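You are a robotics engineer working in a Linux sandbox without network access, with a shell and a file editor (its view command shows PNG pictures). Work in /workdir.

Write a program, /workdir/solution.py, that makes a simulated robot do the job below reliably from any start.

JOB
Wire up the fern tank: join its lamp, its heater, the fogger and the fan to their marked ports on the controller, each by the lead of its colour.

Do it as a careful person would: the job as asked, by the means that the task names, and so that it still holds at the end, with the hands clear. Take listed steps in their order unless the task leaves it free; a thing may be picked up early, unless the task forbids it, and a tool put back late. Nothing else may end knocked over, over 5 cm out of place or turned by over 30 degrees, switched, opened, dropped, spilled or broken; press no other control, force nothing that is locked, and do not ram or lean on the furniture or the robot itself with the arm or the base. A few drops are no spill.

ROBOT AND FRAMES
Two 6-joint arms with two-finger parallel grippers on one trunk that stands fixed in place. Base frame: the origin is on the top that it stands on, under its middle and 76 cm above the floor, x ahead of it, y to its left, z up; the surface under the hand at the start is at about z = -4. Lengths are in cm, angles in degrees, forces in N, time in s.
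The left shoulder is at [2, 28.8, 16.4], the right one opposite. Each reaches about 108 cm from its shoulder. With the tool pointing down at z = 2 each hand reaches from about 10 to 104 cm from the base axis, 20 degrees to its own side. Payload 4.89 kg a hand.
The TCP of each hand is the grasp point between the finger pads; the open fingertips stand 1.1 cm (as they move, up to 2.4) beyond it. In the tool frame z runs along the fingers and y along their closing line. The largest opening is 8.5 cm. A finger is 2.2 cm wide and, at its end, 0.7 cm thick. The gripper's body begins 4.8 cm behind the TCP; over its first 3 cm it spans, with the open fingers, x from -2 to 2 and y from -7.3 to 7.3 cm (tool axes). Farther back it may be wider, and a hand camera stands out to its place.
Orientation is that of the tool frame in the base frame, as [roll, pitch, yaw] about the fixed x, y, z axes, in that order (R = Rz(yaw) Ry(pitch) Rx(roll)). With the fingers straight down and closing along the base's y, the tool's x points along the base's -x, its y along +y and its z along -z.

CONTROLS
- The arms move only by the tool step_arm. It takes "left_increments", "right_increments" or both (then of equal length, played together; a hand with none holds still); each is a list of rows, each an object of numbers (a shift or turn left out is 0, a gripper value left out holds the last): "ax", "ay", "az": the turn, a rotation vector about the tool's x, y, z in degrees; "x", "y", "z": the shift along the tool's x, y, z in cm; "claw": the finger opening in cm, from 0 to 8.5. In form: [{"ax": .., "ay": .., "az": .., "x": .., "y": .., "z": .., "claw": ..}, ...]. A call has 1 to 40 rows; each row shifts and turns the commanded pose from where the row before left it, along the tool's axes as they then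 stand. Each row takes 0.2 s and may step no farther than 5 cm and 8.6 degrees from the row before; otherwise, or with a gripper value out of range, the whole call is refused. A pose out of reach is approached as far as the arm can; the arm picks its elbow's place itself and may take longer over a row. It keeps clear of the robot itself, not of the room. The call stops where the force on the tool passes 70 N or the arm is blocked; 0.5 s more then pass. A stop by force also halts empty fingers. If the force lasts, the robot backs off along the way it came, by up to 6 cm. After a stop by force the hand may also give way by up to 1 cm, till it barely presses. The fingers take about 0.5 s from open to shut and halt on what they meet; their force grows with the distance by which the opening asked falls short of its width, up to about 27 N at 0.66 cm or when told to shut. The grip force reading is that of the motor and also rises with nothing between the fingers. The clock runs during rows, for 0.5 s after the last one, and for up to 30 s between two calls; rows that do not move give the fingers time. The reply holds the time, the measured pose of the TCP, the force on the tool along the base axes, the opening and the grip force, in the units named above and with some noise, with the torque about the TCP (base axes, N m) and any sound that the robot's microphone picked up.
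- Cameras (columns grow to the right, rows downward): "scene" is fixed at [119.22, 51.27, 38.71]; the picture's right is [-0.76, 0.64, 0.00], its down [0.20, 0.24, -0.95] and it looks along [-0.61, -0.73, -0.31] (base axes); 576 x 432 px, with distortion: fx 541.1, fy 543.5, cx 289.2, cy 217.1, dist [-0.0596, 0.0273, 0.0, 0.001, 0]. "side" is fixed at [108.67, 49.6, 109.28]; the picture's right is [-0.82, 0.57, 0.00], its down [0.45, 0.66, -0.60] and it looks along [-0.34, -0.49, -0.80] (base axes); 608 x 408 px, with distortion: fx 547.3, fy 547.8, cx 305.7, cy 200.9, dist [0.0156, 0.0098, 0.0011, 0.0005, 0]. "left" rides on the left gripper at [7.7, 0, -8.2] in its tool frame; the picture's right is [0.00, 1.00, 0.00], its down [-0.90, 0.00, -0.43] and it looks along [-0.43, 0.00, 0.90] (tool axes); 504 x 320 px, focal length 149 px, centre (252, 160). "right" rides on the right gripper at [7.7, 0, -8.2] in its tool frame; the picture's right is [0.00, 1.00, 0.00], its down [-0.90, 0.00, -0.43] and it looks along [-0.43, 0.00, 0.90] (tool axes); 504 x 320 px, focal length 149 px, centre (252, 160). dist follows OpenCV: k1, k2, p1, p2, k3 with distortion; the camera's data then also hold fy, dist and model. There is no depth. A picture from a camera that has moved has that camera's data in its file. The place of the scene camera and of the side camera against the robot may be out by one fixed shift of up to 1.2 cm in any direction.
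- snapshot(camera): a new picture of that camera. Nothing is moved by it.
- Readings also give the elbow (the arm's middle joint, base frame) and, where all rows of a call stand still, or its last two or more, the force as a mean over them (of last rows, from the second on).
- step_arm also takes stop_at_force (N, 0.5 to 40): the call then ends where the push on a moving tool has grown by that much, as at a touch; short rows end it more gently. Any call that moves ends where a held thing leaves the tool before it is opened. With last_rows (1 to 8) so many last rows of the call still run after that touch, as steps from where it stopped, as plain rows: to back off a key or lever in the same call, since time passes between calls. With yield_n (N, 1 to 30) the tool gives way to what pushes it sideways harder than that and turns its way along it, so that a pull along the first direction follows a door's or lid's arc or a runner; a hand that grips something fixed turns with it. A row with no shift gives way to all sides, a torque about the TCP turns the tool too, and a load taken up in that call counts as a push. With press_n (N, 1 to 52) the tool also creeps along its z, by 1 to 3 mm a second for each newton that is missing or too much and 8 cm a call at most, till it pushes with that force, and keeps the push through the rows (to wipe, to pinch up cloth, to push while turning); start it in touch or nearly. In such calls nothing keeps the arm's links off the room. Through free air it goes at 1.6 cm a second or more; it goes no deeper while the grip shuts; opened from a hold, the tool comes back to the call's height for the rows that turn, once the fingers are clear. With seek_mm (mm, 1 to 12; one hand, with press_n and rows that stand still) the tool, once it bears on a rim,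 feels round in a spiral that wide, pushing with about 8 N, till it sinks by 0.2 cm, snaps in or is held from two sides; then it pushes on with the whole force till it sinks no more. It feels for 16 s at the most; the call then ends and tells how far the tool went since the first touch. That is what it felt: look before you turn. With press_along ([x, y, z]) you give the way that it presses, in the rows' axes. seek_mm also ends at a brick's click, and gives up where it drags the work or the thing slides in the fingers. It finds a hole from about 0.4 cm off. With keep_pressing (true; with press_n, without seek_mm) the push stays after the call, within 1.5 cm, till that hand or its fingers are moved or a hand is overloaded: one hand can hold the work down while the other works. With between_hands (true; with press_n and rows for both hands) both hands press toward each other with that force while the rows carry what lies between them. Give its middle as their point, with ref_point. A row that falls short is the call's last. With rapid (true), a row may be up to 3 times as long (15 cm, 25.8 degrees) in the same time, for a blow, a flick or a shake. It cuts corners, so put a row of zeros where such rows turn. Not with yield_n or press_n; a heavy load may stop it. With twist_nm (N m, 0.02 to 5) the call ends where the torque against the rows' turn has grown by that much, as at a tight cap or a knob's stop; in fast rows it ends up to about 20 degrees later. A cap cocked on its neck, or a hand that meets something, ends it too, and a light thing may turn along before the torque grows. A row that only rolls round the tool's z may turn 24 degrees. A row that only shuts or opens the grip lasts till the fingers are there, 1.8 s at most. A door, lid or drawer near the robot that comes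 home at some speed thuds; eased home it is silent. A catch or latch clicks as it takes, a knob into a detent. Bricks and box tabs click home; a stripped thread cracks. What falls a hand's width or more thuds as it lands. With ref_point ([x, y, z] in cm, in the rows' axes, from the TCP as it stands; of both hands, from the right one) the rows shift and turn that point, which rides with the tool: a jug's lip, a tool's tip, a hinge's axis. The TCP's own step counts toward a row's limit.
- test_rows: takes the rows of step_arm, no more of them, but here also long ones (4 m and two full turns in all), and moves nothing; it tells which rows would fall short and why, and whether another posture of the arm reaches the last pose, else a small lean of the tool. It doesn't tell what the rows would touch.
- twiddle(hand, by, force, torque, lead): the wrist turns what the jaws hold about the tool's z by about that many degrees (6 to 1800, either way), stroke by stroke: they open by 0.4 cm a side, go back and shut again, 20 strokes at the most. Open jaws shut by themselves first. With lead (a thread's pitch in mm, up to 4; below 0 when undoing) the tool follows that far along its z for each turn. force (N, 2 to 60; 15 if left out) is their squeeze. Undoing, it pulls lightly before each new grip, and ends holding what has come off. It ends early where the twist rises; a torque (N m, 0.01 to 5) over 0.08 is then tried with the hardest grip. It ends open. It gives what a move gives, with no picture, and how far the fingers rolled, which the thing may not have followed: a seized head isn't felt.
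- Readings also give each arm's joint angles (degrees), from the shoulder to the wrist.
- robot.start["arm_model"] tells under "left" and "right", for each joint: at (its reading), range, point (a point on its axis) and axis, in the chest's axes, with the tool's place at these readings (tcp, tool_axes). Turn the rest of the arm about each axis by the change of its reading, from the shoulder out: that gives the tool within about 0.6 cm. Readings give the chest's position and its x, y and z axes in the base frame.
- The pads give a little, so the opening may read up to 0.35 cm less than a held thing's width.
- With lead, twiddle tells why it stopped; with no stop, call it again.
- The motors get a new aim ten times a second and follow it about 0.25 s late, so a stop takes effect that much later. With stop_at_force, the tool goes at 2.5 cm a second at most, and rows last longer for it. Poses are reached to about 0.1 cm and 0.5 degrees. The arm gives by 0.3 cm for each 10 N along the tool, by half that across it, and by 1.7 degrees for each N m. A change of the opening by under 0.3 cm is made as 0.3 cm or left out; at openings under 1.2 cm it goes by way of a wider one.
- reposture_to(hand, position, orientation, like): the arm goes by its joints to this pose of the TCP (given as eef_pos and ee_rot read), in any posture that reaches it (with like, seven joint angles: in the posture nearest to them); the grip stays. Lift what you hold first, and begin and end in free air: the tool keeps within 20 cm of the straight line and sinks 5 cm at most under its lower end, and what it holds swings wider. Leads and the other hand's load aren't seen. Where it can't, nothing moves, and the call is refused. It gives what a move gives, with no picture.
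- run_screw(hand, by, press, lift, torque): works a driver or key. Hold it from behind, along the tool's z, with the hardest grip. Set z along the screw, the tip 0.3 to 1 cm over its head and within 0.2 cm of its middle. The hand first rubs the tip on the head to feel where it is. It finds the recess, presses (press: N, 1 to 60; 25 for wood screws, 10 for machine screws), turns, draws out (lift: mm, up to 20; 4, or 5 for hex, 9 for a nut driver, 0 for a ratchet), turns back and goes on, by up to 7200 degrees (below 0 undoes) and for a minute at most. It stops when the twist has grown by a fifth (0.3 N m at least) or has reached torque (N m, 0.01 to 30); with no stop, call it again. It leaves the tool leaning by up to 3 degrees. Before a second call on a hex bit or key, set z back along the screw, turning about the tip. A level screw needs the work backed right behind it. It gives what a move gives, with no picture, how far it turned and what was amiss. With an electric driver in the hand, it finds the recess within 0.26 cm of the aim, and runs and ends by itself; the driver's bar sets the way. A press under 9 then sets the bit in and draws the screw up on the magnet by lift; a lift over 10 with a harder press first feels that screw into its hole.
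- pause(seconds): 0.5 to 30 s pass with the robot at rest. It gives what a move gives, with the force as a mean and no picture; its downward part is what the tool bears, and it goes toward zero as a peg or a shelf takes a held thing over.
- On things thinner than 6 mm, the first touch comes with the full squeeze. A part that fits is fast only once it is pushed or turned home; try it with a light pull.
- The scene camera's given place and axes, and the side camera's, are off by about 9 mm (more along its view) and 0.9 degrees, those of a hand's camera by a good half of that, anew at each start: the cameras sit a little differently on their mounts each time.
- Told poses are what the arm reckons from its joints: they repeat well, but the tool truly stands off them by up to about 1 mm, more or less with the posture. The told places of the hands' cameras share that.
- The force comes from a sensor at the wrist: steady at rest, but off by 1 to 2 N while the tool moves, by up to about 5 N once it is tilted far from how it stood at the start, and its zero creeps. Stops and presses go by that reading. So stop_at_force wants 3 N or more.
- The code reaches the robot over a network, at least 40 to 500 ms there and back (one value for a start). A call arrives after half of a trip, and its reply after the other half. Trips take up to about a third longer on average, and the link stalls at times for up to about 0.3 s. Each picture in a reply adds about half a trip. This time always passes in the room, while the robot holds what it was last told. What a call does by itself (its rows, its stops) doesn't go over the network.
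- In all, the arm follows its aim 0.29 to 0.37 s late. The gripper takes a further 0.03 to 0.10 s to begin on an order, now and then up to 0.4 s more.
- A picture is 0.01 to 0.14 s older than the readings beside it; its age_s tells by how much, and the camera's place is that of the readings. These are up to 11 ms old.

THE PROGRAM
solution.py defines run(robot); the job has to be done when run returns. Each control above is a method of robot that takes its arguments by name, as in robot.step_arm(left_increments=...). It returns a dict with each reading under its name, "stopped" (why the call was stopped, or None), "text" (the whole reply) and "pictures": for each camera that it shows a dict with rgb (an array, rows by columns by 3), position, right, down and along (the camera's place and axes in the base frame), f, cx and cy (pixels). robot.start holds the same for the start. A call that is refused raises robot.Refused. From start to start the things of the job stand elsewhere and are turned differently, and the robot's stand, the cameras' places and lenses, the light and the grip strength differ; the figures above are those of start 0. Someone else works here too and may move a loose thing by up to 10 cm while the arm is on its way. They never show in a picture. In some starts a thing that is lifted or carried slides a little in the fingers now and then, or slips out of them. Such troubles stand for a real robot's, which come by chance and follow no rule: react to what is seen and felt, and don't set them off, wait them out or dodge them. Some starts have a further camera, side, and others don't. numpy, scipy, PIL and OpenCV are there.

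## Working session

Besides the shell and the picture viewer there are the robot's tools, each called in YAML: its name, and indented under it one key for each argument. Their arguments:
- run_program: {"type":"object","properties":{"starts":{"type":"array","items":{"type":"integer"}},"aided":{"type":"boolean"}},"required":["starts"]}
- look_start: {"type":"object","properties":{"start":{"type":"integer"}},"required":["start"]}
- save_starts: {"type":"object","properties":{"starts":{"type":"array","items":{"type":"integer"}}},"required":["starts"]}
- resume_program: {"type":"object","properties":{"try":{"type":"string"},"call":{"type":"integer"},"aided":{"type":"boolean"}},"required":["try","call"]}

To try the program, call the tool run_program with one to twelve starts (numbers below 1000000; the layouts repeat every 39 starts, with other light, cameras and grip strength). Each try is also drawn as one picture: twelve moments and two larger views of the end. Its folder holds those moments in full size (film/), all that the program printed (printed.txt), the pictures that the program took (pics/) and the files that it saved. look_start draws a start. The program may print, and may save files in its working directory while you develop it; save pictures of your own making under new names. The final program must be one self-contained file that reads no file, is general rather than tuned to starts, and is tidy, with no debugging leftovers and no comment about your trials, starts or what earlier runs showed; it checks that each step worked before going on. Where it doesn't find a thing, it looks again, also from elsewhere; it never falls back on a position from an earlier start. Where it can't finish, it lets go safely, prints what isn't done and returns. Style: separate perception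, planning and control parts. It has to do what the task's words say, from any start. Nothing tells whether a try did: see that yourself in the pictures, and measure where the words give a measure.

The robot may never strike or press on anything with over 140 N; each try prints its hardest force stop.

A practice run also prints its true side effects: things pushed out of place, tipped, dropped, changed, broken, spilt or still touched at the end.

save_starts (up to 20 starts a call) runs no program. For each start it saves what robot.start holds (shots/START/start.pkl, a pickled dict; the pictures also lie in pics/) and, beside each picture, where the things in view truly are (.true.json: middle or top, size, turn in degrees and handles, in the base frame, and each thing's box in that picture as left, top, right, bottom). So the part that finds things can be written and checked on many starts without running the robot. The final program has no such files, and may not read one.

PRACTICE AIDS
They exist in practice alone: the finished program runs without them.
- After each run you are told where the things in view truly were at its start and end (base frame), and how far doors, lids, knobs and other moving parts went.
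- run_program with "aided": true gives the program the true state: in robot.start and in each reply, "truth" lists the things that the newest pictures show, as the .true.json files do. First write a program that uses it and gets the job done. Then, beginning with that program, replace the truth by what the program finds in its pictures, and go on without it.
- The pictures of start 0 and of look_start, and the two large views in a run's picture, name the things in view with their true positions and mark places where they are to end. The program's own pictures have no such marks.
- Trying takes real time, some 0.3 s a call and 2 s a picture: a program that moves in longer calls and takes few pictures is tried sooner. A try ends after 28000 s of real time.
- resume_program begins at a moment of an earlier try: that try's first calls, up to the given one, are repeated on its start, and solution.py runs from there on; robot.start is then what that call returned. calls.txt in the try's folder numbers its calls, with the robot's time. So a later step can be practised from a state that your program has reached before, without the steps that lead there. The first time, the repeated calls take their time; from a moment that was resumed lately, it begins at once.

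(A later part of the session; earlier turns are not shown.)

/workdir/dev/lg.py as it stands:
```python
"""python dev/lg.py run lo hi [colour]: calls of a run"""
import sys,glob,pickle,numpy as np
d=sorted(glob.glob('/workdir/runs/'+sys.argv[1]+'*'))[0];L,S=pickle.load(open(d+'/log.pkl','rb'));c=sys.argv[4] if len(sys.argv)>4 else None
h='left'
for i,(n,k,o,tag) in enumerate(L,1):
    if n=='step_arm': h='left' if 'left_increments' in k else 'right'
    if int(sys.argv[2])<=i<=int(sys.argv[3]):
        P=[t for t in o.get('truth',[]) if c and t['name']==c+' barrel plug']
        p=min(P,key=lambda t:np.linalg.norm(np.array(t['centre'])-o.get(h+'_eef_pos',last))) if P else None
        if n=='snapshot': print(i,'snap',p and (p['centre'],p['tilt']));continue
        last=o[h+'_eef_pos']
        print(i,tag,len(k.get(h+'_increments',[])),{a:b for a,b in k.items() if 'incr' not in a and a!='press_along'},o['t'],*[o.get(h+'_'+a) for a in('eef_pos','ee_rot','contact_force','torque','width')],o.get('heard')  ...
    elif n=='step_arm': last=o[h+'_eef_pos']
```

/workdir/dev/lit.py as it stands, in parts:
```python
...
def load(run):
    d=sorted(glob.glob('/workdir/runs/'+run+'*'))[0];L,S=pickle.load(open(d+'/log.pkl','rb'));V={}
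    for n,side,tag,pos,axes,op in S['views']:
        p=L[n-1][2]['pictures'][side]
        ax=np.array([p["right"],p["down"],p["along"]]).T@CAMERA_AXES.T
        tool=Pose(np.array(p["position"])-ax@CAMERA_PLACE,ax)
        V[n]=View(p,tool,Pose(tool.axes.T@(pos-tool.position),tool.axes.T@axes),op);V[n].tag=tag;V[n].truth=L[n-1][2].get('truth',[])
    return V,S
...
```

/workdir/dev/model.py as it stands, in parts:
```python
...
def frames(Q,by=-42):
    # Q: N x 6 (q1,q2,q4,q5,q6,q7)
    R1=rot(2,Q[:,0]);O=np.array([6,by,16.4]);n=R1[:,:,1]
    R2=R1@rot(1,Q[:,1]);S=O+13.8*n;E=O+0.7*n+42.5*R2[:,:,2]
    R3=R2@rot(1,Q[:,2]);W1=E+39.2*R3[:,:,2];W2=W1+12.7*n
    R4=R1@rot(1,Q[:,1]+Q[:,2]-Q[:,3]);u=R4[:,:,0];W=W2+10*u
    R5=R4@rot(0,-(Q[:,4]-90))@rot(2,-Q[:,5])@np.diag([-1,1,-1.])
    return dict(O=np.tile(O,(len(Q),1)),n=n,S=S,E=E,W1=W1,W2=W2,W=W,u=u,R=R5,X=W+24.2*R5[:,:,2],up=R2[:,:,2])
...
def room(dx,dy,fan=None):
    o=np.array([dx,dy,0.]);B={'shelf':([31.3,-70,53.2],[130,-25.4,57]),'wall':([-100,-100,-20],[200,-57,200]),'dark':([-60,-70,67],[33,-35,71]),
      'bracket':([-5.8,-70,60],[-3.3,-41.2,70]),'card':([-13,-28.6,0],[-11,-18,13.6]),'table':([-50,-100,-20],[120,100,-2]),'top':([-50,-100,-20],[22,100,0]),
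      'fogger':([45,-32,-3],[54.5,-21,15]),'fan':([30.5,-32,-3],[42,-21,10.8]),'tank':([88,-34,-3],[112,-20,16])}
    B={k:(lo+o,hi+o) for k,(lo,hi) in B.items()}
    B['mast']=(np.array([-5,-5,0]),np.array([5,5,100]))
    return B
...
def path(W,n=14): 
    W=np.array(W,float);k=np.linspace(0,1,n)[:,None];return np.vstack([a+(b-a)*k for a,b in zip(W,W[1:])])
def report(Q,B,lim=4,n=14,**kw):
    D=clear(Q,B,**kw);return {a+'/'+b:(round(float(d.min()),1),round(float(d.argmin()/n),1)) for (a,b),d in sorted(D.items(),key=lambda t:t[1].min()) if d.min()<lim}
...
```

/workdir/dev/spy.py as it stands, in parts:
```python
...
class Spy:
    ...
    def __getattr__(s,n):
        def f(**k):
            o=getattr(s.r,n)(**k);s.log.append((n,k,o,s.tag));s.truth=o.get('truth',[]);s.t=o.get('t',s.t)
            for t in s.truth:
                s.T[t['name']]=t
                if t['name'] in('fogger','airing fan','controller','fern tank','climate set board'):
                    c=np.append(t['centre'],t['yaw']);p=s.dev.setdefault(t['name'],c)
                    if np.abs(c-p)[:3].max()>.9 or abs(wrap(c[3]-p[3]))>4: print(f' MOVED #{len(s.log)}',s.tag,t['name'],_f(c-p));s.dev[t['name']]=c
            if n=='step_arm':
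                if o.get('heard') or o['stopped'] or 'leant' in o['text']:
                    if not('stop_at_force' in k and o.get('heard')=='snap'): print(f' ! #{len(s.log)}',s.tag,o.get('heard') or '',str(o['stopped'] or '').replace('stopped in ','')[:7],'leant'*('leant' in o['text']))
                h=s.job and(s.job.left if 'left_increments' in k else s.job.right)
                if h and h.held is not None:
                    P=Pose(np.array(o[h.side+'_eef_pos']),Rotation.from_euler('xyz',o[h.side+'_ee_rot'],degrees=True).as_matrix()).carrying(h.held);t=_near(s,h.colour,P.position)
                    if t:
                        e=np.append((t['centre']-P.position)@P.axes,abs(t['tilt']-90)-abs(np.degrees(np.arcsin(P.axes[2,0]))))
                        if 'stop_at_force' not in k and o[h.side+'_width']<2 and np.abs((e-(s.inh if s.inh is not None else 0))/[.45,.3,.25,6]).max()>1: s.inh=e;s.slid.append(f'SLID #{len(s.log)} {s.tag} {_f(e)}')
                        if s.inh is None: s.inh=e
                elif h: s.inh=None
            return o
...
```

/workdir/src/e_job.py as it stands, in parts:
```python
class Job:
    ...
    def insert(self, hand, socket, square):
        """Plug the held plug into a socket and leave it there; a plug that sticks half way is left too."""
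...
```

save_starts:
  starts: [200,201,202,203,204,205,206,207,208,209,210,211,212,213,214,215,216,217,218,168]

```text
shots/200: start.pkl, pics/000_scene.true.json, pics/000_right.true.json, pics/000_left.true.json, pics/000_side.true.json
shots/201: start.pkl, pics/000_scene.true.json, pics/000_right.true.json, pics/000_left.true.json, pics/000_side.true.json
shots/202: start.pkl, pics/000_scene.true.json, pics/000_right.true.json, pics/000_left.true.json, pics/000_side.true.json
shots/203: start.pkl, pics/000_scene.true.json, pics/000_right.true.json, pics/000_left.true.json, pics/000_side.true.json
shots/204: start.pkl, pics/000_scene.true.json, pics/000_right.true.json, pics/000_left.true.json, pics/000_side.true.json
shots/205: start.pkl, pics/000_scene.true.json, pics/000_right.true.json, pics/000_left.true.json, pics/000_side.true.json
shots/206: start.pkl, pics/000_scene.true.json, pics/000_right.true.json, pics/000_left.true.json, pics/000_side.true.json
shots/207: start.pkl, pics/000_scene.true.json, pics/000_right.true.json, pics/000_left.true.json, pics/000_side.true.json
shots/208: start.pkl, pics/000_scene.true.json, pics/000_right.true.json, pics/000_left.true.json, pics/000_side.true.json
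start 209: the simulator could not run this start; take another
shots/210: start.pkl, pics/000_scene.true.json, pics/000_right.true.json, pics/000_left.true.json, pics/000_side.true.json
shots/211: start.pkl, pics/000_scene.true.json, pics/000_right.true.json, pics/000_left.true.json, pics/000_side.true.json
shots/212: start.pkl, pics/000_scene.true.json, pics/000_right.true.json, pics/000_left.true.json, pics/000_side.true.json
shots/213: start.pkl, pics/000_scene.true.json, pics/000_right.true.json, pics/000_left.true.json, pics/000_side.true.json
shots/214: start.pkl, pics/000_scene.true.json, pics/000_right.true.json, pics/000_left.true.json, pics/000_side.true.json
shots/215: start.pkl, pics/000_scene.true.json, pics/000_right.true.json, pics/000_left.true.json, pics/000_side.true.json
shots/216: start.pkl, pics/000_scene.true.json, pics/000_right.true.json, pics/000_left.true.json, pics/000_side.true.json
shots/217: start.pkl, pics/000_scene.true.json, pics/000_right.true.json, pics/000_left.true.json, pics/000_side.true.json
shots/218: start.pkl, pics/000_scene.true.json, pics/000_right.true.json, pics/000_left.true.json, pics/000_side.true.json
shots/168: start.pkl, pics/000_scene.true.json, pics/000_right.true.json, pics/000_left.true.json, pics/000_side.true.json
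```

```bash
cd /workdir && cat dev/model.py; echo ------; cat dev/optroute.py; echo -----; cat dev/kin.py
```

```text
import sys,pickle,json,glob,numpy as np
sys.path.insert(0,'/workdir/dev')
from kin import *
np.set_printoptions(precision=1,suppress=True,linewidth=170)
def rot(ax,deg):
    t=np.radians(deg);c,s=np.cos(t),np.sin(t);R=np.zeros(t.shape+(3,3));i,j,k=ax,(ax+1)%3,(ax+2)%3
    R[...,i,i]=1;R[...,j,j]=c;R[...,k,k]=c;R[...,j,k]=-s;R[...,k,j]=s;return R
def frames(Q,by=-42):
    # Q: N x 6 (q1,q2,q4,q5,q6,q7)
    R1=rot(2,Q[:,0]);O=np.array([6,by,16.4]);n=R1[:,:,1]
    R2=R1@rot(1,Q[:,1]);S=O+13.8*n;E=O+0.7*n+42.5*R2[:,:,2]
    R3=R2@rot(1,Q[:,2]);W1=E+39.2*R3[:,:,2];W2=W1+12.7*n
    R4=R1@rot(1,Q[:,1]+Q[:,2]-Q[:,3]);u=R4[:,:,0];W=W2+10*u
    R5=R4@rot(0,-(Q[:,4]-90))@rot(2,-Q[:,5])@np.diag([-1,1,-1.])
    return dict(O=np.tile(O,(len(Q),1)),n=n,S=S,E=E,W1=W1,W2=W2,W=W,u=u,R=R5,X=W+24.2*R5[:,:,2],up=R2[:,:,2])
def caps(Q,by=-42,w=4.7):
    F=frames(Q,by);n=F['n'];R=F['R'];X=F['X'];T=lambda *v:X+R@np.array(v,float)
    C={'base':(F['O']+[0,0,2],F['O']-[0,0,12],6.2),'shoulder':(F['O']+3.8*n,F['O']+15.8*n,6),'upper':(F['S'],F['S']+40*F['up'],5),'elbow':(F['E']+2*n,F['E']+14*n,5.5),
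     'fore':(F['E'],F['W1'],3.8),'w1':(F['W1']-2*n,F['W1']+12*n,4),'w2':(F['W2']-F['u'],F['W']+F['u'],4),'w3':(T(0,0,-26.2),T(0,0,-9),4.2),
     'cam':(T(3,0,-11),T(7.7,0,-8.7),2.0),'box':(T(-4.5,0,-11.5),T(-4.5,0,-9),2.2),'body':(T(0,-w-.6,-6.3),T(0,w+.6,-6.3),2),'f1':(T(0,w,0.3),T(0,w,-5),1.1),'f2':(T(0,-w,0.3),T(0,-w,-5),1.1)}
    k=np.linspace(0,1,12)[None,:,None]
    return {nm:(a[:,None]*(1-k)+b[:,None]*k,r) for nm,(a,b,r) in C.items()}
def boxd(P,lo,hi):
    d=np.maximum(np.array(lo)-P,P-np.array(hi))
    return (np.linalg.norm(np.maximum(d,0),axis=-1)+np.minimum(d.max(-1),0)).min(-1)
def room(dx,dy,fan=None):
    o=np.array([dx,dy,0.]);B={'shelf':([31.3,-70,53.2],[130,-25.4,57]),'wall':([-100,-100,-20],[200,-57,200]),'dark':([-60,-70,67],[33,-35,71]),
      'bracket':([-5.8,-70,60],[-3.3,-41.2,70]),'card':([-13,-28.6,0],[-11,-18,13.6]),'table':([-50,-100,-20],[120,100,-2]),'top':([-50,-100,-20],[22,100,0]),
      'fogger':([45,-32,-3],[54.5,-21,15]),'fan':([30.5,-32,-3],[42,-21,10.8]),'tank':([88,-34,-3],[112,-20,16])}
    B={k:(lo+o,hi+o) for k,(lo,hi) in B.items()}
    B['mast']=(np.array([-5,-5,0]),np.array([5,5,100]))
    return B
SELF=[(a,b) for a in ('w2','w3','cam','box','body','f1','f2') for b in ('base','shoulder','upper')]+[(a,'fore') for a in ('cam','box','body','f1','f2')]+[('w1','base'),('w1','shoulder'),('w1','upper')]
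def clear(Q,B,by=-42,w=4.7):
    C=caps(Q,by,w);D={}
    for nm,(P,r) in C.items():
        if nm=='base': continue
        for b,(lo,hi) in B.items():
            if nm=='shoulder' and b not in('card','wall'): continue
            if b=='bracket':
                dx=np.maximum(np.maximum(lo[0]-P[...,0],P[...,0]-hi[0]),0);dn=np.maximum((P[...,1]-hi[1])-(P[...,2]-lo[2]),0)*.707
                D[nm,b]=np.hypot(dx,dn).min(-1)-r
            else: D[nm,b]=boxd(P,lo,hi)-r
    for a,b in SELF:
        D[a,b]=np.linalg.norm(C[a][0][:,::2,None]-C[b][0][:,None],axis=-1).min((1,2))-C[a][1]-C[b][1]
    return D
six=lambda q:np.array(q)[[0,1,3,4,5,6]]
def path(W,n=14): 
    W=np.array(W,float);k=np.linspace(0,1,n)[:,None];return np.vstack([a+(b-a)*k for a,b in zip(W,W[1:])])
def report(Q,B,lim=4,n=14,**kw):
    D=clear(Q,B,**kw);return {a+'/'+b:(round(float(d.min()),1),round(float(d.argmin()/n),1)) for (a,b),d in sorted(D.items(),key=lambda t:t[1].min()) if d.min()<lim}
if __name__=='__main__':
    st=pickle.load(open('/workdir/shots/0/start.pkl','rb'));a=Arm(st['arm_model']['right'],np.array(st['chest position']))
    q=np.array([20,30,0,70,130,60,25.]);x,R,P,A=a.fk(q);F=frames(six(q)[None]);print(x,F['X'],np.abs(R-F['R'][0]).max())
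    for o,q in (((0,0),[-3.5,-25.4,131.8,127.7,77.2,-3.6]),((-5,0),[-3.4,-25.5,131.9,130.4,75.9,-3.5]),((-5,-5),[6,-35.8,133.2,120.8,76.5,5.9]),
       ((0,0),[29.9,-4.2,147.8,198,59.8,0]),((0,0),[10,-4.9,148,198,60,0]),((0,0),[-10.1,-6.8,148,196,60,0]),((0,0),[10.1,-23.2,148,179.6,60,0]),((0,0),[0,-20.2,148,184,60,0]),((0,0),[-9.9,-18.1,148,184.7,60,0]),((0,0),[-18.4,-15.9,148,187.5,60,0]),((0,0),[-26,-11,148,192,60,0])):
        print(q,report(np.array([q]),room(*o),3))
    for o,q in (((0,0),[14.4,5.1,111.8,116.9,90,14]),((0,0),[0.5,.8,116.5,117,90,0]),((0,0),[-3.7,-26,129.1,103.1,90,-3.7]),((0,0),[9.5,-30.6,131.3,100.7,90,9.5]),((-5,0),[-21,-27.2,136.9,109.6,90,-21]),((-5,0),[-3.6,-25.9,129,103,90,-3.6]),((-5,-5),[-17.6,-22.2,127,105,90,-17.6]),((-5,-5),[0,-22.1,127,105,90,0]),((-5,-5),[5.6,-36.3,130.4,94.2,90,5.6])):
        print('start',q,report(np.array([q]),room(*o),3))
------
import sys;sys.path.insert(0,'/workdir/dev')
from model import *
import time
BACK=[((0,0),[-3.7,-26,129.1,103.1,90,-3.7]),((0,0),[9.5,-30.6,131.3,100.7,90,9.5]),((-5,0),[-21,-27.2,136.9,109.6,90,-21]),((-5,0),[-3.6,-25.9,129,103,90,-3.6]),((-5,0),[-15.1,-20,125.7,105.7,90,-15]),((-5,-5),[0,-22.1,127,105,90,0]),((-5,-5),[5.6,-36.3,130.4,94.2,90,5.6])]
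FRONT=[((0,0),[14.4,5.1,111.8,116.9,90,14]),((0,0),[0.5,.8,116.5,117,90,0])]
RO={o:room(*o) for o in((0,0),(-5,0),(-5,-5))}
def c(v): return np.array([v[0],v[1],v[2],v[1]+v[2]+v[3],v[4],v[5]])
def cost(Q,B,w,first=False):
    D=clear(Q,B,w=w);t=0
    for (a,b),d in D.items():
        m=2.0 if b in('base','shoulder','upper','fore','mast') else 3.5
        if b=='dark':m=2
        t+=(np.maximum(m-d,0)**3).mean()
    return t+100*np.maximum(Q[:,2]-161,0).sum()
def search(f,x,sig,T):
    rng=np.random.default_rng(0);x=np.array(x,float);best=f(x);t0=time.time()
    while time.time()-t0<T:
        y=x+rng.normal(size=x.shape)*sig*rng.choice([.3,1,2])*(rng.random(x.shape)<.25);v=f(y)
        if v<best: x,best=y,v
    return x,best
def back(x,q): return [q,c([q[0],q[1],*x[0,2:5],q[5]]),c([q[0],q[1],*x[1,2:]]),c([x[2,0],min(q[1],-26),*x[2,2:]])]
if __name__=='__main__':
  if sys.argv[1]=='back':
    x0=np.array([[0,0,142,5,90,0],[0,0,156,60,70,0],[-35,0,158,70,62,0],[-35,-10,160,75,62,0],[-22,2,158,75,62,0],[0,5,148,70,62,0]],float)
    def f(x):
        t=0
        for o,q in BACK: t+=cost(path(back(x,np.array(q)),5),RO[o],1.5)
        for o in((0,0),(-5,0)): t+=4*cost(path([c([x[2,0],-26,*x[2,2:]])]+[c(v) for v in x[3:]],8),RO[o],1.5)
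        return t+1e-4*np.abs(x-x0).sum()
    x,b=search(f,x0,np.array([1.5,1.5,1.5,6,6,10]),200);x=x.round();print(x.tolist(),b)
    for o,q in BACK: print(o,q[:2],report(path(back(x,np.array(q))+[c(v) for v in x[3:]]),RO[o],2.6,w=1.5))
  else:
    x0=np.array([[0,5,148,70,62,0],[25,6,140,65,80,10],[50,8,120,20,90,30],[50,30,88,0,90,40],[50,54,50,0,90,40],[22,55,48,0,90,22]],float)
    def f(x):
        x[0]=x0[0];x[-1]=x0[-1]
        return sum(cost(path([c(v) for v in x],8),RO[o],1.5) for o in RO)+2e-4*np.abs(x-x0).sum()
    x,b=search(f,x0,np.array([1.5,1.5,2,6,6,10]),200);x=x.round();print(x.tolist(),b)
    for o in RO: print(o,report(path([c(v) for v in x]),RO[o],3.5,w=1.5))
    for v in x: print(frames(c(v)[None])['X'])
-----
import numpy as np, pickle
from scipy.spatial.transform import Rotation as Rot
def rv(v): return Rot.from_rotvec(np.radians(v)).as_matrix()
class Arm:
    def __init__(s,m,chest):
        s.at=np.array(m['at']);s.rng=np.array(m['range']);s.pt=np.array(m['point'])+chest;s.ax=np.array(m['axis'])
        s.tcp=np.array(m['tcp'])+chest;s.R=np.array(m['tool_axes']).T
        s.idx=[0,1,3,4,5,6]
    def fk(s,q):
        R=np.eye(3);t=np.zeros(3);P=[];A=[]
        for i in s.idx:
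            a=R@s.ax[i];p=R@s.pt[i]+t;P.append(p);A.append(a)
            Q=rv(a/np.linalg.norm(a)*(q[i]-s.at[i]))
            R=Q@R;t=Q@(t-p)+p
        return R@s.tcp+t,R@s.R,np.array(P),np.array(A)
    def ik(s,p,R,q0,n=60):
        q=np.array(q0,float)
        for _ in range(n):
            x,Rx,P,A=s.fk(q)
            e=np.r_[p-x,30*Rot.from_matrix(R@Rx.T).as_rotvec()]
            if np.linalg.norm(e)<0.01:break
            J=np.r_[np.cross(A,x-P).T,30*A.T]
            d=np.degrees(J.T@np.linalg.solve(J@J.T+1.0*np.eye(6),e))
            d*=min(1,15/np.abs(d).max())
            q[s.idx]+=d
            q[3]=max(q[3],2)
        return q,np.linalg.norm(e)
def grip(axis_yaw,tilt,roll):
    a=np.array([np.cos(np.radians(axis_yaw)),np.sin(np.radians(axis_yaw)),0]);z=np.array([0,0,-1.]);x=-a;y=np.cross(z,x)
    R=np.c_[x,y,z]@rv([0,-tilt,0])
    return rv(a*roll)@R
if __name__=='__main__':
    st=pickle.load(open('shots/0/start.pkl','rb'))
    arms={h:Arm(st['arm_model'][h],np.array(st['chest position'])) for h in('left','right')}
    np.set_printoptions(precision=1,suppress=True,linewidth=150)
    def path(h,poses):
        a=arms[h];q=a.at.copy();x,R,_,_=a.fk(q)
        for name,p,R2 in poses:
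            p=np.array(p,float)
            w=Rot.from_matrix(R2@R.T).as_rotvec()
            for k in np.linspace(0,1,12)[1:]:
                q,e=a.ik(x+(p-x)*k,Rot.from_rotvec(w*k).as_matrix()@R,q)
            x,R=p,R2
            print(h,name,p,'q',q,'err %.2f'%e,'elbow',a.fk(q)[2][2],'z',R2[:,2].round(2))
    for tilt in(30,):
      path('right',[('red far',(98,-9,-2.3),grip(-5,tilt,0)),('red far',(98,-6,-2.3),grip(-5,tilt,0)),('yel far',(98,-14,-2.3),grip(-5,tilt,0))]+
        [('heat r%d'%r,(93,-19.5,0),grip(-92,tilt,r)) for r in(30,20,10,0)]+[('heat pre r%d'%r,(93,-14,0),grip(-92,tilt,r)) for r in(30,20,10,0)]+[('lamp r%d'%r,(93,-14,13),grip(-92,tilt,r)) for r in(45,30,20,10,0)]+
        [('fog',(80,-14,0),grip(-90,tilt,0)),('fan',(64,-14,0),grip(-90,tilt,0)),('fogger',(47,-14,0),grip(-90,tilt,0)),('fan',(31,-14,0),grip(-90,tilt,0)),('near',(40,-10,-2),grip(-170,tilt,0))])
      path('left',[('mid',(50,-10,10),grip(-90,tilt,0)),('near',(44,-7,-2.3),grip(-170,tilt,0)),('near',(35,-23,-2.3),grip(-170,tilt,0))]+
        [('lampport r%d'%r,(84,-20,0),grip(-92,tilt,r)) for r in(30,20,10,0)]+[('heatport r%d'%r,(75,-20,0),grip(-92,tilt,r)) for r in(10,0)]+[('fan',(31,-26,0),grip(-90,tilt,0))])
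```

save_starts:
  starts: [219,220,221,222,223,224,225,226,227,228,229,230,231,232,233,246,285,324,363,402]

```text
shots/219: start.pkl, pics/000_scene.true.json, pics/000_right.true.json, pics/000_left.true.json, pics/000_side.true.json
shots/220: start.pkl, pics/000_scene.true.json, pics/000_right.true.json, pics/000_left.true.json, pics/000_side.true.json
shots/221: start.pkl, pics/000_scene.true.json, pics/000_right.true.json, pics/000_left.true.json, pics/000_side.true.json
shots/222: start.pkl, pics/000_scene.true.json, pics/000_right.true.json, pics/000_left.true.json, pics/000_side.true.json
shots/223: start.pkl, pics/000_scene.true.json, pics/000_right.true.json, pics/000_left.true.json, pics/000_side.true.json
shots/224: start.pkl, pics/000_scene.true.json, pics/000_right.true.json, pics/000_left.true.json, pics/000_side.true.json
shots/225: start.pkl, pics/000_scene.true.json, pics/000_right.true.json, pics/000_left.true.json, pics/000_side.true.json
shots/226: start.pkl, pics/000_scene.true.json, pics/000_right.true.json, pics/000_left.true.json, pics/000_side.true.json
shots/227: start.pkl, pics/000_scene.true.json, pics/000_right.true.json, pics/000_left.true.json, pics/000_side.true.json
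shots/228: start.pkl, pics/000_scene.true.json, pics/000_right.true.json, pics/000_left.true.json, pics/000_side.true.json
shots/229: start.pkl, pics/000_scene.true.json, pics/000_right.true.json, pics/000_left.true.json, pics/000_side.true.json
shots/230: start.pkl, pics/000_scene.true.json, pics/000_right.true.json, pics/000_left.true.json, pics/000_side.true.json
shots/231: start.pkl, pics/000_scene.true.json, pics/000_right.true.json, pics/000_left.true.json, pics/000_side.true.json
shots/232: start.pkl, pics/000_scene.true.json, pics/000_right.true.json, pics/000_left.true.json, pics/000_side.true.json
shots/233: start.pkl, pics/000_scene.true.json, pics/000_right.true.json, pics/000_left.true.json, pics/000_side.true.json
shots/246: start.pkl, pics/000_scene.true.json, pics/000_right.true.json, pics/000_left.true.json, pics/000_side.true.json
shots/285: start.pkl, pics/000_scene.true.json, pics/000_right.true.json, pics/000_left.true.json, pics/000_side.true.json
shots/324: start.pkl, pics/000_scene.true.json, pics/000_right.true.json, pics/000_left.true.json, pics/000_side.true.json
shots/363: start.pkl, pics/000_scene.true.json, pics/000_right.true.json, pics/000_left.true.json, pics/000_side.true.json
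shots/402: start.pkl, pics/000_scene.true.json, pics/000_right.true.json, pics/000_left.true.json, pics/000_side.true.json
```

save_starts:
  starts: [247,286,325,364,260,299,338,377,237,276,315,249,288,327,253,292,261,300,262,263]

```text
shots/247: start.pkl, pics/000_scene.true.json, pics/000_right.true.json, pics/000_left.true.json, pics/000_side.true.json
shots/286: start.pkl, pics/000_scene.true.json, pics/000_right.true.json, pics/000_left.true.json, pics/000_side.true.json
shots/325: start.pkl, pics/000_scene.true.json, pics/000_right.true.json, pics/000_left.true.json, pics/000_side.true.json
shots/364: start.pkl, pics/000_scene.true.json, pics/000_right.true.json, pics/000_left.true.json, pics/000_side.true.json
shots/260: start.pkl, pics/000_scene.true.json, pics/000_right.true.json, pics/000_left.true.json, pics/000_side.true.json
shots/299: start.pkl, pics/000_scene.true.json, pics/000_right.true.json, pics/000_left.true.json, pics/000_side.true.json
shots/338: start.pkl, pics/000_scene.true.json, pics/000_right.true.json, pics/000_left.true.json, pics/000_side.true.json
shots/377: start.pkl, pics/000_scene.true.json, pics/000_right.true.json, pics/000_left.true.json, pics/000_side.true.json
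shots/237: start.pkl, pics/000_scene.true.json, pics/000_right.true.json, pics/000_left.true.json, pics/000_side.true.json
shots/276: start.pkl, pics/000_scene.true.json, pics/000_right.true.json, pics/000_left.true.json, pics/000_side.true.json
shots/315: start.pkl, pics/000_scene.true.json, pics/000_right.true.json, pics/000_left.true.json, pics/000_side.true.json
shots/249: start.pkl, pics/000_scene.true.json, pics/000_right.true.json, pics/000_left.true.json, pics/000_side.true.json
shots/288: start.pkl, pics/000_scene.true.json, pics/000_right.true.json, pics/000_left.true.json, pics/000_side.true.json
shots/327: start.pkl, pics/000_scene.true.json, pics/000_right.true.json, pics/000_left.true.json, pics/000_side.true.json
shots/253: start.pkl, pics/000_scene.true.json, pics/000_right.true.json, pics/000_left.true.json, pics/000_side.true.json
shots/292: start.pkl, pics/000_scene.true.json, pics/000_right.true.json, pics/000_left.true.json, pics/000_side.true.json
shots/261: start.pkl, pics/000_scene.true.json, pics/000_right.true.json, pics/000_left.true.json, pics/000_side.true.json
shots/300: start.pkl, pics/000_scene.true.json, pics/000_right.true.json, pics/000_left.true.json, pics/000_side.true.json
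shots/262: start.pkl, pics/000_scene.true.json, pics/000_right.true.json, pics/000_left.true.json, pics/000_side.true.json
shots/263: start.pkl, pics/000_scene.true.json, pics/000_right.true.json, pics/000_left.true.json, pics/000_side.true.json
```

```bash
cd /workdir && cat > dev/starts.py <<'E'
import pickle,glob,json,numpy as np
R={}
for d in glob.glob('/workdir/shots/*/start.pkl'):
    n=int(d.split('/')[-2]);s=pickle.load(open(d,'rb'))
    J=[t for f in glob.glob(d[:-9]+'pics/*.true.json') for t in json.load(open(f))['things']]
    b=[t for t in J if t['name']=='blue lead'][0]['centre']
    R[n]=dict(r=np.array(s['right_joint angles']),l=np.array(s['left_joint angles']),rp=s['right_eef_pos'],lp=s['left_eef_pos'],lr=s['left_ee_rot'],rr=s['right_ee_rot'],off=(0 if b[0]>64.5 else -5,0 if b[1]>-20 else -5),b=b,base=s['arm_model']['right']['point'][0],chest=s['chest position'])
pickle.dump(R,open('/workdir/dev/starts.pkl','wb'))
if __name__=='__main__':
    G={}
    for n,v in sorted(R.items()): G.setdefault((v['off'],tuple(np.round(v['r'][[0,1,3]]/4).astype(int)*4)),[]).append(n)
    for k,ns in sorted(G.items()): v=R[ns[0]];print(k[0],v['r'],v['rp'],[f'{n}' for n in ns][:8],len(ns))
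    G={}
    for n,v in sorted(R.items()): G.setdefault(tuple(np.round(np.array(v['lp'])/3).astype(int)*3),[]).append(n)
    for k,ns in sorted(G.items()): v=R[ns[0]];print('L',v['l'],v['lp'],v['lr'],ns[:6],len(ns))
    print({tuple(np.round(v['base'],0)) for v in R.values()},{tuple(np.round(v['chest'],0)) for v in R.values()})
E
python dev/starts.py | tr -d "'"
```

```text
(-5, -5) [-23.9 -21.4   0.  126.5 105.4  89.9 -23.8] [41.16, -42.86, 21.58] [208] 1
(-5, -5) [-19.7 -23.7   0.  127.9 104.3  89.8 -19.5] [39.71, -39.71, 21.55] [207, 221, 246, 286, 299, 325, 338] 7
(-5, -5) [-17.6 -22.2   0.  127.  104.9  90.  -17.7] [40.46, -38.9, 21.53] [12, 324] 2
(-5, -5) [-17.4 -21.9   0.  126.9 105.   90.  -17.4] [40.58, -38.77, 21.52] [247] 1
(-5, -5) [ -4.7 -26.9   0.  129.6 102.6  90.   -4.7] [35.98, -30.98, 21.5] [285] 1
(-5, -5) [ -2.6 -24.9   0.  128.5 103.6  90.1  -2.6] [36.84, -29.98, 21.53] [377] 1
(-5, -5) [ 0.000e+00 -2.210e+01  0.000e+00  1.270e+02  1.049e+02  9.000e+01
 -1.000e-01] [37.88, -28.6, 21.49] [13, 363, 364] 3
(-5, -5) [  1.6 -20.4   0.  126.  105.6  90.    1.6] [38.54, -27.71, 21.48] [260, 402] 2
(-5, -5) [  5.4 -35.4   0.  114.1  78.7  90.    5.4] [28.47, -26.41, 34.48] [168] 1
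(-5, -5) [  5.6 -36.3   0.  130.4  94.2  90.    5.5] [28.57, -26.35, 23.61] [26] 1
(-5, 0) [-21.  -27.2   0.  136.9 109.6  90.  -21. ] [36.4, -39.27, 16.77] [3, 19, 28, 29, 214, 222, 224, 237] 16
(-5, 0) [-15.1 -20.    0.  125.7 105.8  90.  -15.2] [41.55, -37.73, 21.5] [27] 1
(-5, 0) [-13.7 -18.8   0.  125.  106.2  89.9 -13.5] [42.2, -37.01, 21.5] [315] 1
(-5, 0) [ -3.9 -26.2   0.  129.2 103.   90.1  -3.9] [36.27, -30.65, 21.53] [223, 261] 2
(-5, 0) [ -3.6 -25.9   0.  129.  103.2  90.   -3.6] [36.45, -30.48, 21.53] [15, 210, 263] 3
(0, 0) [ -4.9 -27.3   0.  129.8 102.5  90.   -4.9] [35.87, -31.12, 21.49] [6, 35, 36, 47, 232] 5
(0, 0) [ -3.7 -26.    0.  129.1 103.1  90.   -3.7] [36.36, -30.52, 21.5] [1, 204, 217, 218, 233] 5
(0, 0) [  0.5   0.8   0.  116.5 117.   90.1   0.5] [51.19, -28.29, 16.62] [2, 4, 5, 7, 9, 10, 14, 17] 37
(0, 0) [  9.5 -30.6   0.  131.3 100.7  90.    9.5] [30.29, -24.31, 21.51] [11, 16, 31, 225, 230] 5
(0, 0) [ 10.  -29.6   0.  130.8 101.   89.9  10.2] [30.62, -23.99, 21.49] [219] 1
(0, 0) [ 14.4   5.1   0.  111.8 116.9  90.   14.3] [49.87, -16.93, 16.75] [0] 1
L [ 32.4  12.8   0.   90.6 103.5  90.   32.4] [47.47, -0.16, 24.57] [-180.0, 0.1, -179.9] [285] 1
L [28.7  7.4  0.  89.  96.4 90.  28.7] [47.29, 4.06, 29.98] [-180.0, 0.0, 180.0] [10, 223, 224] 3
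L [ 20.4  12.8   0.   90.6 103.4  90.   20.4] [55.31, 9.4, 24.57] [-180.0, 0.1, 180.0] [47] 1
L [20.2 12.   0.  87.8 99.9 90.  20.2] [55.31, 9.57, 27.1] [180.0, 0.0, 180.0] [292] 1
L [20.2 11.6  0.  85.6 97.1 90.  20.1] [55.25, 9.61, 28.93] [180.0, -0.1, 180.0] [4, 13, 21, 24, 207, 220] 6
L [21.5 12.7  0.  80.3 93.  90.  21.4] [55.5, 8.13, 31.59] [-180.0, 0.0, 180.0] [25, 30, 35, 205, 213, 221] 7
L [ 17.9  10.5   0.   95.  105.5  90.1  17.7] [54.75, 12.28, 23.49] [179.9, 0.0, 179.8] [227] 1
L [ 16.7   8.2   0.   92.4 100.6  90.   16.7] [54.44, 13.44, 27.04] [180.0, 0.0, -180.0] [7, 231, 233] 3
L [16.7  7.6  0.  88.5 96.1 90.  16.7] [54.45, 13.42, 30.14] [180.0, 0.0, 180.0] [0, 15, 18, 228] 4
L [17.3  7.9  0.  82.7 90.8 90.  17.3] [54.6, 12.81, 33.83] [180.0, 0.1, 180.0] [201, 210, 288] 3
L [15.8  6.8  0.  90.4 97.2 90.  15.8] [54.22, 14.42, 29.48] [-180.0, 0.0, -179.9] [1, 2, 16, 32, 222, 263] 6
L [16.   6.6  0.  83.4 90.  90.  16. ] [54.28, 14.21, 34.42] [180.0, 0.0, -180.0] [206, 229] 2
L [28.5 20.8  0.  69.5 90.3 89.9 28.5] [56.1, -0.47, 31.77] [-179.9, 0.0, -180.0] [12, 286, 299] 3
L [ 25.   17.7   0.   83.4 101.1  90.   25. ] [55.94, 3.88, 25.17] [-180.0, 0.0, 180.0] [3, 324, 325, 402] 4
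L [25.7 18.3  0.  81.1 99.4 90.  25.8] [56.03, 3.02, 26.19] [-180.0, 0.0, -179.9] [208, 249] 2
L [24.8 16.6  0.  77.1 93.7 90.  24.8] [55.98, 4.14, 30.38] [-180.0, 0.0, -180.0] [253] 1
L [25.  16.6  0.  74.2 90.9 90.  25. ] [55.96, 3.92, 32.32] [-180.0, 0.0, -180.0] [214, 246] 2
L [ 24.4  16.9   0.   83.3 100.1  90.   24.4] [55.91, 4.67, 25.93] [-180.0, -0.1, -179.9] [9, 34, 377] 3
L [24.1 15.8  0.  79.4 95.2 90.  24. ] [55.87, 4.99, 29.51] [-180.0, 0.0, 179.9] [17, 202, 226, 247] 4
L [22.9 14.3  0.  76.1 90.4 90.  22.9] [55.76, 6.41, 33.12] [180.0, 0.0, -180.0] [5, 6, 27, 29, 36, 204] 8
L [21.5 13.   0.  83.  96.  90.  21.6] [55.53, 8.06, 29.46] [-180.0, 0.0, -179.9] [315] 1
L [22.  13.1  0.  76.9 90.1 90.  22. ] [55.57, 7.54, 33.58] [180.0, 0.1, -180.0] [23, 33, 168, 216, 363, 364] 6
L [ 12.8  11.6   0.   91.7 103.4  90.1  12.6] [58.38, 16.41, 24.8] [179.9, 0.1, 179.9] [215] 1
L [17.4 15.5  0.  83.9 99.4 90.  17.4] [59.29, 11.24, 26.71] [-180.0, 0.0, -180.0] [211, 218] 2
L [ 12.8  14.2   0.   86.  100.2  90.   12.8] [60.54, 15.83, 26.53] [180.0, 0.0, 180.0] [19, 217, 262, 327] 4
L [20.5 25.9  0.  72.  97.9 90.  20.5] [64.47, 5.86, 25.04] [-180.0, 0.0, 180.0] [28, 230] 2
L [19.7 22.2  0.  76.4 98.7 90.  19.8] [62.48, 7.49, 25.66] [-180.0, 0.0, -180.0] [14, 232, 261] 3
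L [19.6 22.8  0.  69.4 92.2 90.  19.6] [63.35, 7.37, 29.9] [180.0, 0.0, 180.0] [300] 1
L [18.4 23.7  0.  75.2 98.9 90.  18.4] [64.18, 8.54, 24.99] [-180.0, 0.0, 180.0] [11, 22, 26, 38] 4
L [18.1 22.8  0.  72.4 95.2 90.  18.1] [64.14, 8.94, 27.81] [180.0, 0.0, -180.0] [37, 203, 237, 276] 4
L [ 13.6  18.6   0.   81.7 100.4  90.   13.6] [63.28, 14.42, 25.42] [180.0, 0.0, -179.9] [31] 1
L [ 11.2  15.    0.   85.3 100.4  90.   11.2] [61.89, 17.29, 26.25] [-180.0, 0.1, 180.0] [200] 1
L [20.7 26.4  0.  72.8 99.2 90.  20.7] [64.51, 5.6, 24.03] [180.0, 0.1, -180.0] [219] 1
L [17.8 25.6  0.  72.4 98.1 90.  17.8] [65.89, 8.73, 25.01] [-180.0, 0.0, 180.0] [225] 1
{(np.float64(6.0), np.float64(-42.0), np.float64(0.0))} {(np.float64(0.0), np.float64(0.0), np.float64(16.0))}
```

```bash
cd /workdir && python dev/model.py | head -5; python - <<'E'
import sys;sys.path.insert(0,'/workdir/dev')
from model import *
for q in ([5.4,-35.4,114.1,78.7,90,5.4],[5.5,-35.5,116.8,91.1,87.9,5.3],[5.5,-35.6,120.7,105.4,85.6,5.1],[7.1,-34.4,129.4,95,90,7]):
    o=(-5,-5) if q[0]<7 else (0,0)
    print(q,report(np.array([q]),room(*o),5));F=frames(np.array([q]));print({k:F[k][0] for k in('E','W1','W2','W')})
E
grep -rh "leant on" runs/00[1-9]*/printed.txt runs/01*/printed.txt 2>/dev/null | sort | uniq -c | sort -rn | head -8
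```

```text
[71.5  9.  33.3] [[71.5  9.  33.2]] 0.00015422424706665327
[-3.5, -25.4, 131.8, 127.7, 77.2, -3.6] {'w3/shelf': (-0.2, 0.0), 'w2/shelf': (1.5, 0.0), 'fore/bracket': (1.7, 0.0)}
[-3.4, -25.5, 131.9, 130.4, 75.9, -3.5] {'w3/shelf': (-0.5, 0.0), 'elbow/bracket': (0.5, 0.0), 'fore/bracket': (0.8, 0.0), 'w2/shelf': (1.0, 0.0)}
[6, -35.8, 133.2, 120.8, 76.5, 5.9] {'w3/shelf': (-0.2, 0.0), 'w2/shelf': (1.2, 0.0)}
[29.9, -4.2, 147.8, 198, 59.8, 0] {'elbow/bracket': (-0.9, 0.0), 'fore/bracket': (2.5, 0.0), 'elbow/dark': (2.7, 0.0)}
[5.4, -35.4, 114.1, 78.7, 90, 5.4] {'w3/shelf': (-0.2, 0.0), 'w2/shelf': (0.1, 0.0), 'w1/shelf': (2.6, 0.0), 'fore/shelf': (3.0, 0.0), 'fore/bracket': (3.6, 0.0), 'w1/dark': (4.3, 0.0), 'fore/dark': (4.5, 0.0)}
{'E': array([-18.6, -43.6,  51. ]), 'W1': array([ 19.7, -40. ,  58.7]), 'W2': array([ 18.5, -27.4,  58.7]), 'W': array([ 28.5, -26.4,  58.7])}
[5.5, -35.5, 116.8, 91.1, 87.9, 5.3] {'w3/shelf': (-0.1, 0.0), 'w2/shelf': (0.0, 0.0), 'w1/shelf': (2.2, 0.0), 'fore/shelf': (2.6, 0.0), 'fore/bracket': (3.9, 0.0)}
{'E': array([-18.6, -43.7,  51. ]), 'W1': array([ 19.9, -40. ,  56.9]), 'W2': array([ 18.7, -27.3,  56.9]), 'W': array([ 28.5, -26.4,  58.6])}
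[5.5, -35.6, 120.7, 105.4, 85.6, 5.1] {'w2/shelf': (-0.2, 0.0), 'w3/shelf': (-0.1, 0.0), 'w1/shelf': (1.9, 0.0), 'fore/shelf': (2.3, 0.0), 'fore/bracket': (4.5, 0.0)}
{'E': array([-18.7, -43.7,  51. ]), 'W1': array([ 20.2, -39.9,  54.3]), 'W2': array([ 19. , -27.3,  54.3]), 'W': array([ 28.3, -26.4,  57.8])}
[7.1, -34.4, 129.4, 95, 90, 7] {'w3/shelf': (-0.4, 0.0), 'w2/shelf': (1.3, 0.0), 'fore/bracket': (1.9, 0.0)}
{'E': array([-17.9, -44.3,  51.5]), 'W1': array([ 20.8, -39.4,  48.1]), 'W2': array([ 19.3, -26.8,  48.1]), 'W': array([ 29.2, -25.6,  48.1])}
      1 the right wrist leant on something, up to 9 N
      1 the right wrist leant on something, up to 5 N
      1 the right wrist leant on something, up to 10 N
      1 the right forearm leant on something, up to 80 N
      1 the right forearm leant on something, up to 59 N
      1 stopped (right hand): the arm was blocked (forearm on something outside); the commanded pose is now the measured one ['the right forearm leant on something, up to 90 N']
      1 stopped (right hand): the arm was blocked (forearm on something outside); the commanded pose is now the measured one ['the right forearm leant on something, up to 619 N']
      1 stopped (right hand): the arm was blocked (forearm on something outside); the commanded pose is now the measured one ['the right forearm leant on something, up to 281 N']
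```

```bash
cd /workdir && sed -n 1,14p runs/045_start147/notes.txt; python dev/lg.py 045_start147 72 94 yellow | cut -c1-200 | sed 's/stopped in//; s/(right hand): the force on the tool.*; the//'
```

```text
#19 26s sighted left 7.6,-0.0,-7.5 0.0,0.7,-0.2 ports 0.0,-0.1,-0.1
#44 83s sighted right 8.3,0.3,-7.4 0.5,0.0,-0.2 ports 0.2,0.0,-0.0
#48 88s found red 20.1,15.6 1 sc 0.75 ('-0.2,-0.1,0.1', 90)
#55 101s held True -0.0,-0.0,2.5 1.28 -0.2,0.0,0.0,-0.4
#63 117s in heater ('-1.2,-0.1,-0.0', 90)
#67 121s found yellow 20.3,8.7 3 sc 0.65 ('-0.2,-0.0,0.1', 90)
#78 138s held True -0.1,0.0,2.5 1.33 -0.4,0.0,0.0,0.5
#92 167s in lamp ('-2.3,-0.1,-0.0', 92)
#100 187s found yellow -21.3,8.8 -164 sc 0.61 ('-0.0,0.0,0.1', 90)
#107 199s held True -0.1,-0.0,2.5 1.33 -0.0,0.0,0.0,-0.0
#115 214s in controller's lamp port ('-1.4,0.0,0.0', 90)
#119 219s found red -25.4,14.7 -171 sc 0.72 ('0.0,0.0,0.1', 90)
#126 231s held True -0.0,-0.0,2.5 1.33 0.1,-0.0,0.1,-0.4
#134 246s in controller's heater port ('-1.4,0.0,0.0', 90)
72 snap ([95.6, -14.6, -2.3], 90)
73 pick 4 {} 130.3 [94.67, -14.57, 4.26] [-179.8, 29.8, -178.2] [-2.0, 2.0, -0.6] [-0.28, -0.31, -0.16] 2.81    ([95.6, -14.6, -2.3], 90)
74 snap ([95.6, -14.6, -2.3], 90)
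75 pick 5 {} 132.4 [94.66, -14.52, 0.68] [-179.9, 30.2, 179.2] [-2.2, 1.4, -0.5] [-0.2, -0.35, -0.07] 2.81    ([95.6, -14.6, -2.3], 90)
76 pick 6 {'stop_at_force': 5.0} 134.4 [94.7, -14.52, -0.27] [-179.9, 30.2, 179.2] [-1.8, 1.6, -0.4] [-0.2, -0.29, -0.11] 2.81    ([95.6, -14.6, -2.3], 90)
77 pick 1 {} 135.5 [94.7, -14.52, -0.26] [-179.9, 30.2, 179.2] [-1.9, 2.0, -0.6] [-0.23, -0.31, -0.15] 1.33    ([95.6, -14.5, -2.3], 90)
78 pick 6 {} 137.5 [94.79, -14.51, 4.16] [-179.9, 29.7, 179.2] [-2.2, 2.0, -1.4] [-0.25, -0.35, -0.14] 1.33    ([95.7, -14.5, 2.1], 89)
79 aim 8 {} 139.9 [94.8, -14.65, 19.38] [179.7, 30.1, 178.9] [-1.9, 1.5, -1.1] [-0.19, -0.35, -0.13] 1.33    ([95.7, -14.6, 17.3], 89)
80 aim 16 {} 144.0 [93.9, -16.59, 20.12] [151.6, 27.4, 74.6] [-1.4, 1.6, -1.6] [-0.24, -0.25, 0.01] 1.33    ([94.8, -17.5, 18.3], 90)
81 snap ([94.8, -17.5, 18.2], 90)
82 aim 6 {} 146.2 [87.4, -16.51, 18.07] [168.5, 29.5, 82.7] [-0.3, 0.8, -1.3] [-0.14, -0.11, 0.0] 1.33    ([87.7, -17.4, 16.0], 89)
83 snap ([87.7, -17.4, 16.0], 89)
84 insert 9 {} 149.2 [91.99, -17.69, 15.3] [151.5, 27.2, 74.5] [-0.4, 1.8, -1.3] [-0.25, -0.12, -0.05] 1.28    ([92.9, -18.7, 13.4], 95)
85 insert 18 {'stop_at_force': 18.0} 152.9 [91.78, -19.39, 15.22] [151.8, 26.3, 74.9] [-2.2, 6.8, -4.6] [-0.09, -0.16, -0.01] 1.28    row 16 (right hand): the force on the tool changed by as
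86 insert 9 {'stop_at_force': 18.0} 155.3 [91.77, -19.63, 15.4] [151.8, 26.2, 75.1] [-2.3, 7.0, -3.2] [-0.04, -0.18, 0.01] 1.28    row 9 (right hand): the force on the tool changed by as muc
87 insert 10 {'stop_at_force': 8.0} 156.9 [91.83, -19.08, 15.17] [151.9, 27.2, 74.5] [-1.2, 6.2, -3.2] [-0.03, -0.14, 0.01] 1.28    row 5 (right hand): the force on the tool changed by as mu
88 insert 3 {} 158.3 [91.86, -19.08, 15.17] [152.0, 27.2, 74.2] [-7.1, 5.4, -5.8] [0.06, -0.01, -0.16] 1.28    ([92.7, -20.0, 13.2], 95)
89 insert 11 {'stop_at_force': 18.0} 161.2 [91.75, -19.77, 15.57] [151.9, 26.3, 74.9] [-0.7, 6.2, -4.3] [-0.06, -0.25, 0.08] 1.28    row 11 (right hand): the force on the tool changed by as 
90 insert 7 {'stop_at_force': 18.0} 163.5 [91.69, -19.97, 15.71] [151.7, 25.6, 75.4] [0.2, 6.1, -2.9] [-0.02, -0.23, 0.16] 1.28    row 7 (right hand): the force on the tool changed by as muc
91 insert 1 {} 165.2 [91.68, -19.84, 15.72] [151.7, 25.4, 75.5] [-1.5, 4.0, -2.1] [-0.18, -0.18, 0.02] 2.35    ([92.6, -20.0, 13.2], 94)
92 insert 5 {} 166.9 [92.1, -17.5, 18.56] [151.9, 28.1, 74.0] [-1.3, 1.3, -1.3] [-0.23, -0.26, 0.03] 2.35    ([92.7, -20.0, 13.3], 92)
93 park 5 {} 168.8 [87.47, -13.02, 20.05] [162.3, 29.2, 79.6] [-0.6, 0.2, -1.4] [-0.08, -0.18, 0.03] 2.35    ([92.7, -20.0, 13.3], 92)
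94 park 17 {} 172.9 [92.1, -0.02, 23.7] [132.7, -18.2, 91.8] [-2.2, 2.6, -0.3] [-0.27, -0.27, -0.36] 2.35    ([92.7, -20.0, 13.3], 92)
```

save_starts:
  starts: [441,480,519,558,597,442,481,520,559,598,416,455,494,533,572,420,459,498,537,576]

```text
shots/441: start.pkl, pics/000_scene.true.json, pics/000_right.true.json, pics/000_left.true.json, pics/000_side.true.json
shots/480: start.pkl, pics/000_scene.true.json, pics/000_right.true.json, pics/000_left.true.json, pics/000_side.true.json
shots/519: start.pkl, pics/000_scene.true.json, pics/000_right.true.json, pics/000_left.true.json, pics/000_side.true.json
shots/558: start.pkl, pics/000_scene.true.json, pics/000_right.true.json, pics/000_left.true.json, pics/000_side.true.json
shots/597: start.pkl, pics/000_scene.true.json, pics/000_right.true.json, pics/000_left.true.json, pics/000_side.true.json
shots/442: start.pkl, pics/000_scene.true.json, pics/000_right.true.json, pics/000_left.true.json, pics/000_side.true.json
shots/481: start.pkl, pics/000_scene.true.json, pics/000_right.true.json, pics/000_left.true.json, pics/000_side.true.json
shots/520: start.pkl, pics/000_scene.true.json, pics/000_right.true.json, pics/000_left.true.json, pics/000_side.true.json
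shots/559: start.pkl, pics/000_scene.true.json, pics/000_right.true.json, pics/000_left.true.json, pics/000_side.true.json
shots/598: start.pkl, pics/000_scene.true.json, pics/000_right.true.json, pics/000_left.true.json, pics/000_side.true.json
shots/416: start.pkl, pics/000_scene.true.json, pics/000_right.true.json, pics/000_left.true.json, pics/000_side.true.json
shots/455: start.pkl, pics/000_scene.true.json, pics/000_right.true.json, pics/000_left.true.json, pics/000_side.true.json
shots/494: start.pkl, pics/000_scene.true.json, pics/000_right.true.json, pics/000_left.true.json, pics/000_side.true.json
shots/533: start.pkl, pics/000_scene.true.json, pics/000_right.true.json, pics/000_left.true.json, pics/000_side.true.json
shots/572: start.pkl, pics/000_scene.true.json, pics/000_right.true.json, pics/000_left.true.json, pics/000_side.true.json
shots/420: start.pkl, pics/000_scene.true.json, pics/000_right.true.json, pics/000_left.true.json, pics/000_side.true.json
shots/459: start.pkl, pics/000_scene.true.json, pics/000_right.true.json, pics/000_left.true.json, pics/000_side.true.json
shots/498: start.pkl, pics/000_scene.true.json, pics/000_right.true.json, pics/000_left.true.json, pics/000_side.true.json
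shots/537: start.pkl, pics/000_scene.true.json, pics/000_right.true.json, pics/000_left.true.json, pics/000_side.true.json
shots/576: start.pkl, pics/000_scene.true.json, pics/000_right.true.json, pics/000_left.true.json, pics/000_side.true.json
```

save_starts:
  starts: [600,601,603,604,606,607,608,609,612,613,614,616,620,621,623,624,625,627,630,635]

```text
shots/600: start.pkl, pics/000_scene.true.json, pics/000_right.true.json, pics/000_left.true.json, pics/000_side.true.json
shots/601: start.pkl, pics/000_scene.true.json, pics/000_right.true.json, pics/000_left.true.json, pics/000_side.true.json
shots/603: start.pkl, pics/000_scene.true.json, pics/000_right.true.json, pics/000_left.true.json, pics/000_side.true.json
shots/604: start.pkl, pics/000_scene.true.json, pics/000_right.true.json, pics/000_left.true.json, pics/000_side.true.json
shots/606: start.pkl, pics/000_scene.true.json, pics/000_right.true.json, pics/000_left.true.json, pics/000_side.true.json
shots/607: start.pkl, pics/000_scene.true.json, pics/000_right.true.json, pics/000_left.true.json, pics/000_side.true.json
shots/608: start.pkl, pics/000_scene.true.json, pics/000_right.true.json, pics/000_left.true.json, pics/000_side.true.json
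shots/609: start.pkl, pics/000_scene.true.json, pics/000_right.true.json, pics/000_left.true.json, pics/000_side.true.json
shots/612: start.pkl, pics/000_scene.true.json, pics/000_right.true.json, pics/000_left.true.json, pics/000_side.true.json
shots/613: start.pkl, pics/000_scene.true.json, pics/000_right.true.json, pics/000_left.true.json, pics/000_side.true.json
shots/614: start.pkl, pics/000_scene.true.json, pics/000_right.true.json, pics/000_left.true.json, pics/000_side.true.json
shots/616: start.pkl, pics/000_scene.true.json, pics/000_right.true.json, pics/000_left.true.json, pics/000_side.true.json
shots/620: start.pkl, pics/000_scene.true.json, pics/000_right.true.json, pics/000_left.true.json, pics/000_side.true.json
shots/621: start.pkl, pics/000_scene.true.json, pics/000_right.true.json, pics/000_left.true.json, pics/000_side.true.json
shots/623: start.pkl, pics/000_scene.true.json, pics/000_right.true.json, pics/000_left.true.json, pics/000_side.true.json
shots/624: start.pkl, pics/000_scene.true.json, pics/000_right.true.json, pics/000_left.true.json, pics/000_side.true.json
shots/625: start.pkl, pics/000_scene.true.json, pics/000_right.true.json, pics/000_left.true.json, pics/000_side.true.json
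shots/627: start.pkl, pics/000_scene.true.json, pics/000_right.true.json, pics/000_left.true.json, pics/000_side.true.json
shots/630: start.pkl, pics/000_scene.true.json, pics/000_right.true.json, pics/000_left.true.json, pics/000_side.true.json
shots/635: start.pkl, pics/000_scene.true.json, pics/000_right.true.json, pics/000_left.true.json, pics/000_side.true.json
```

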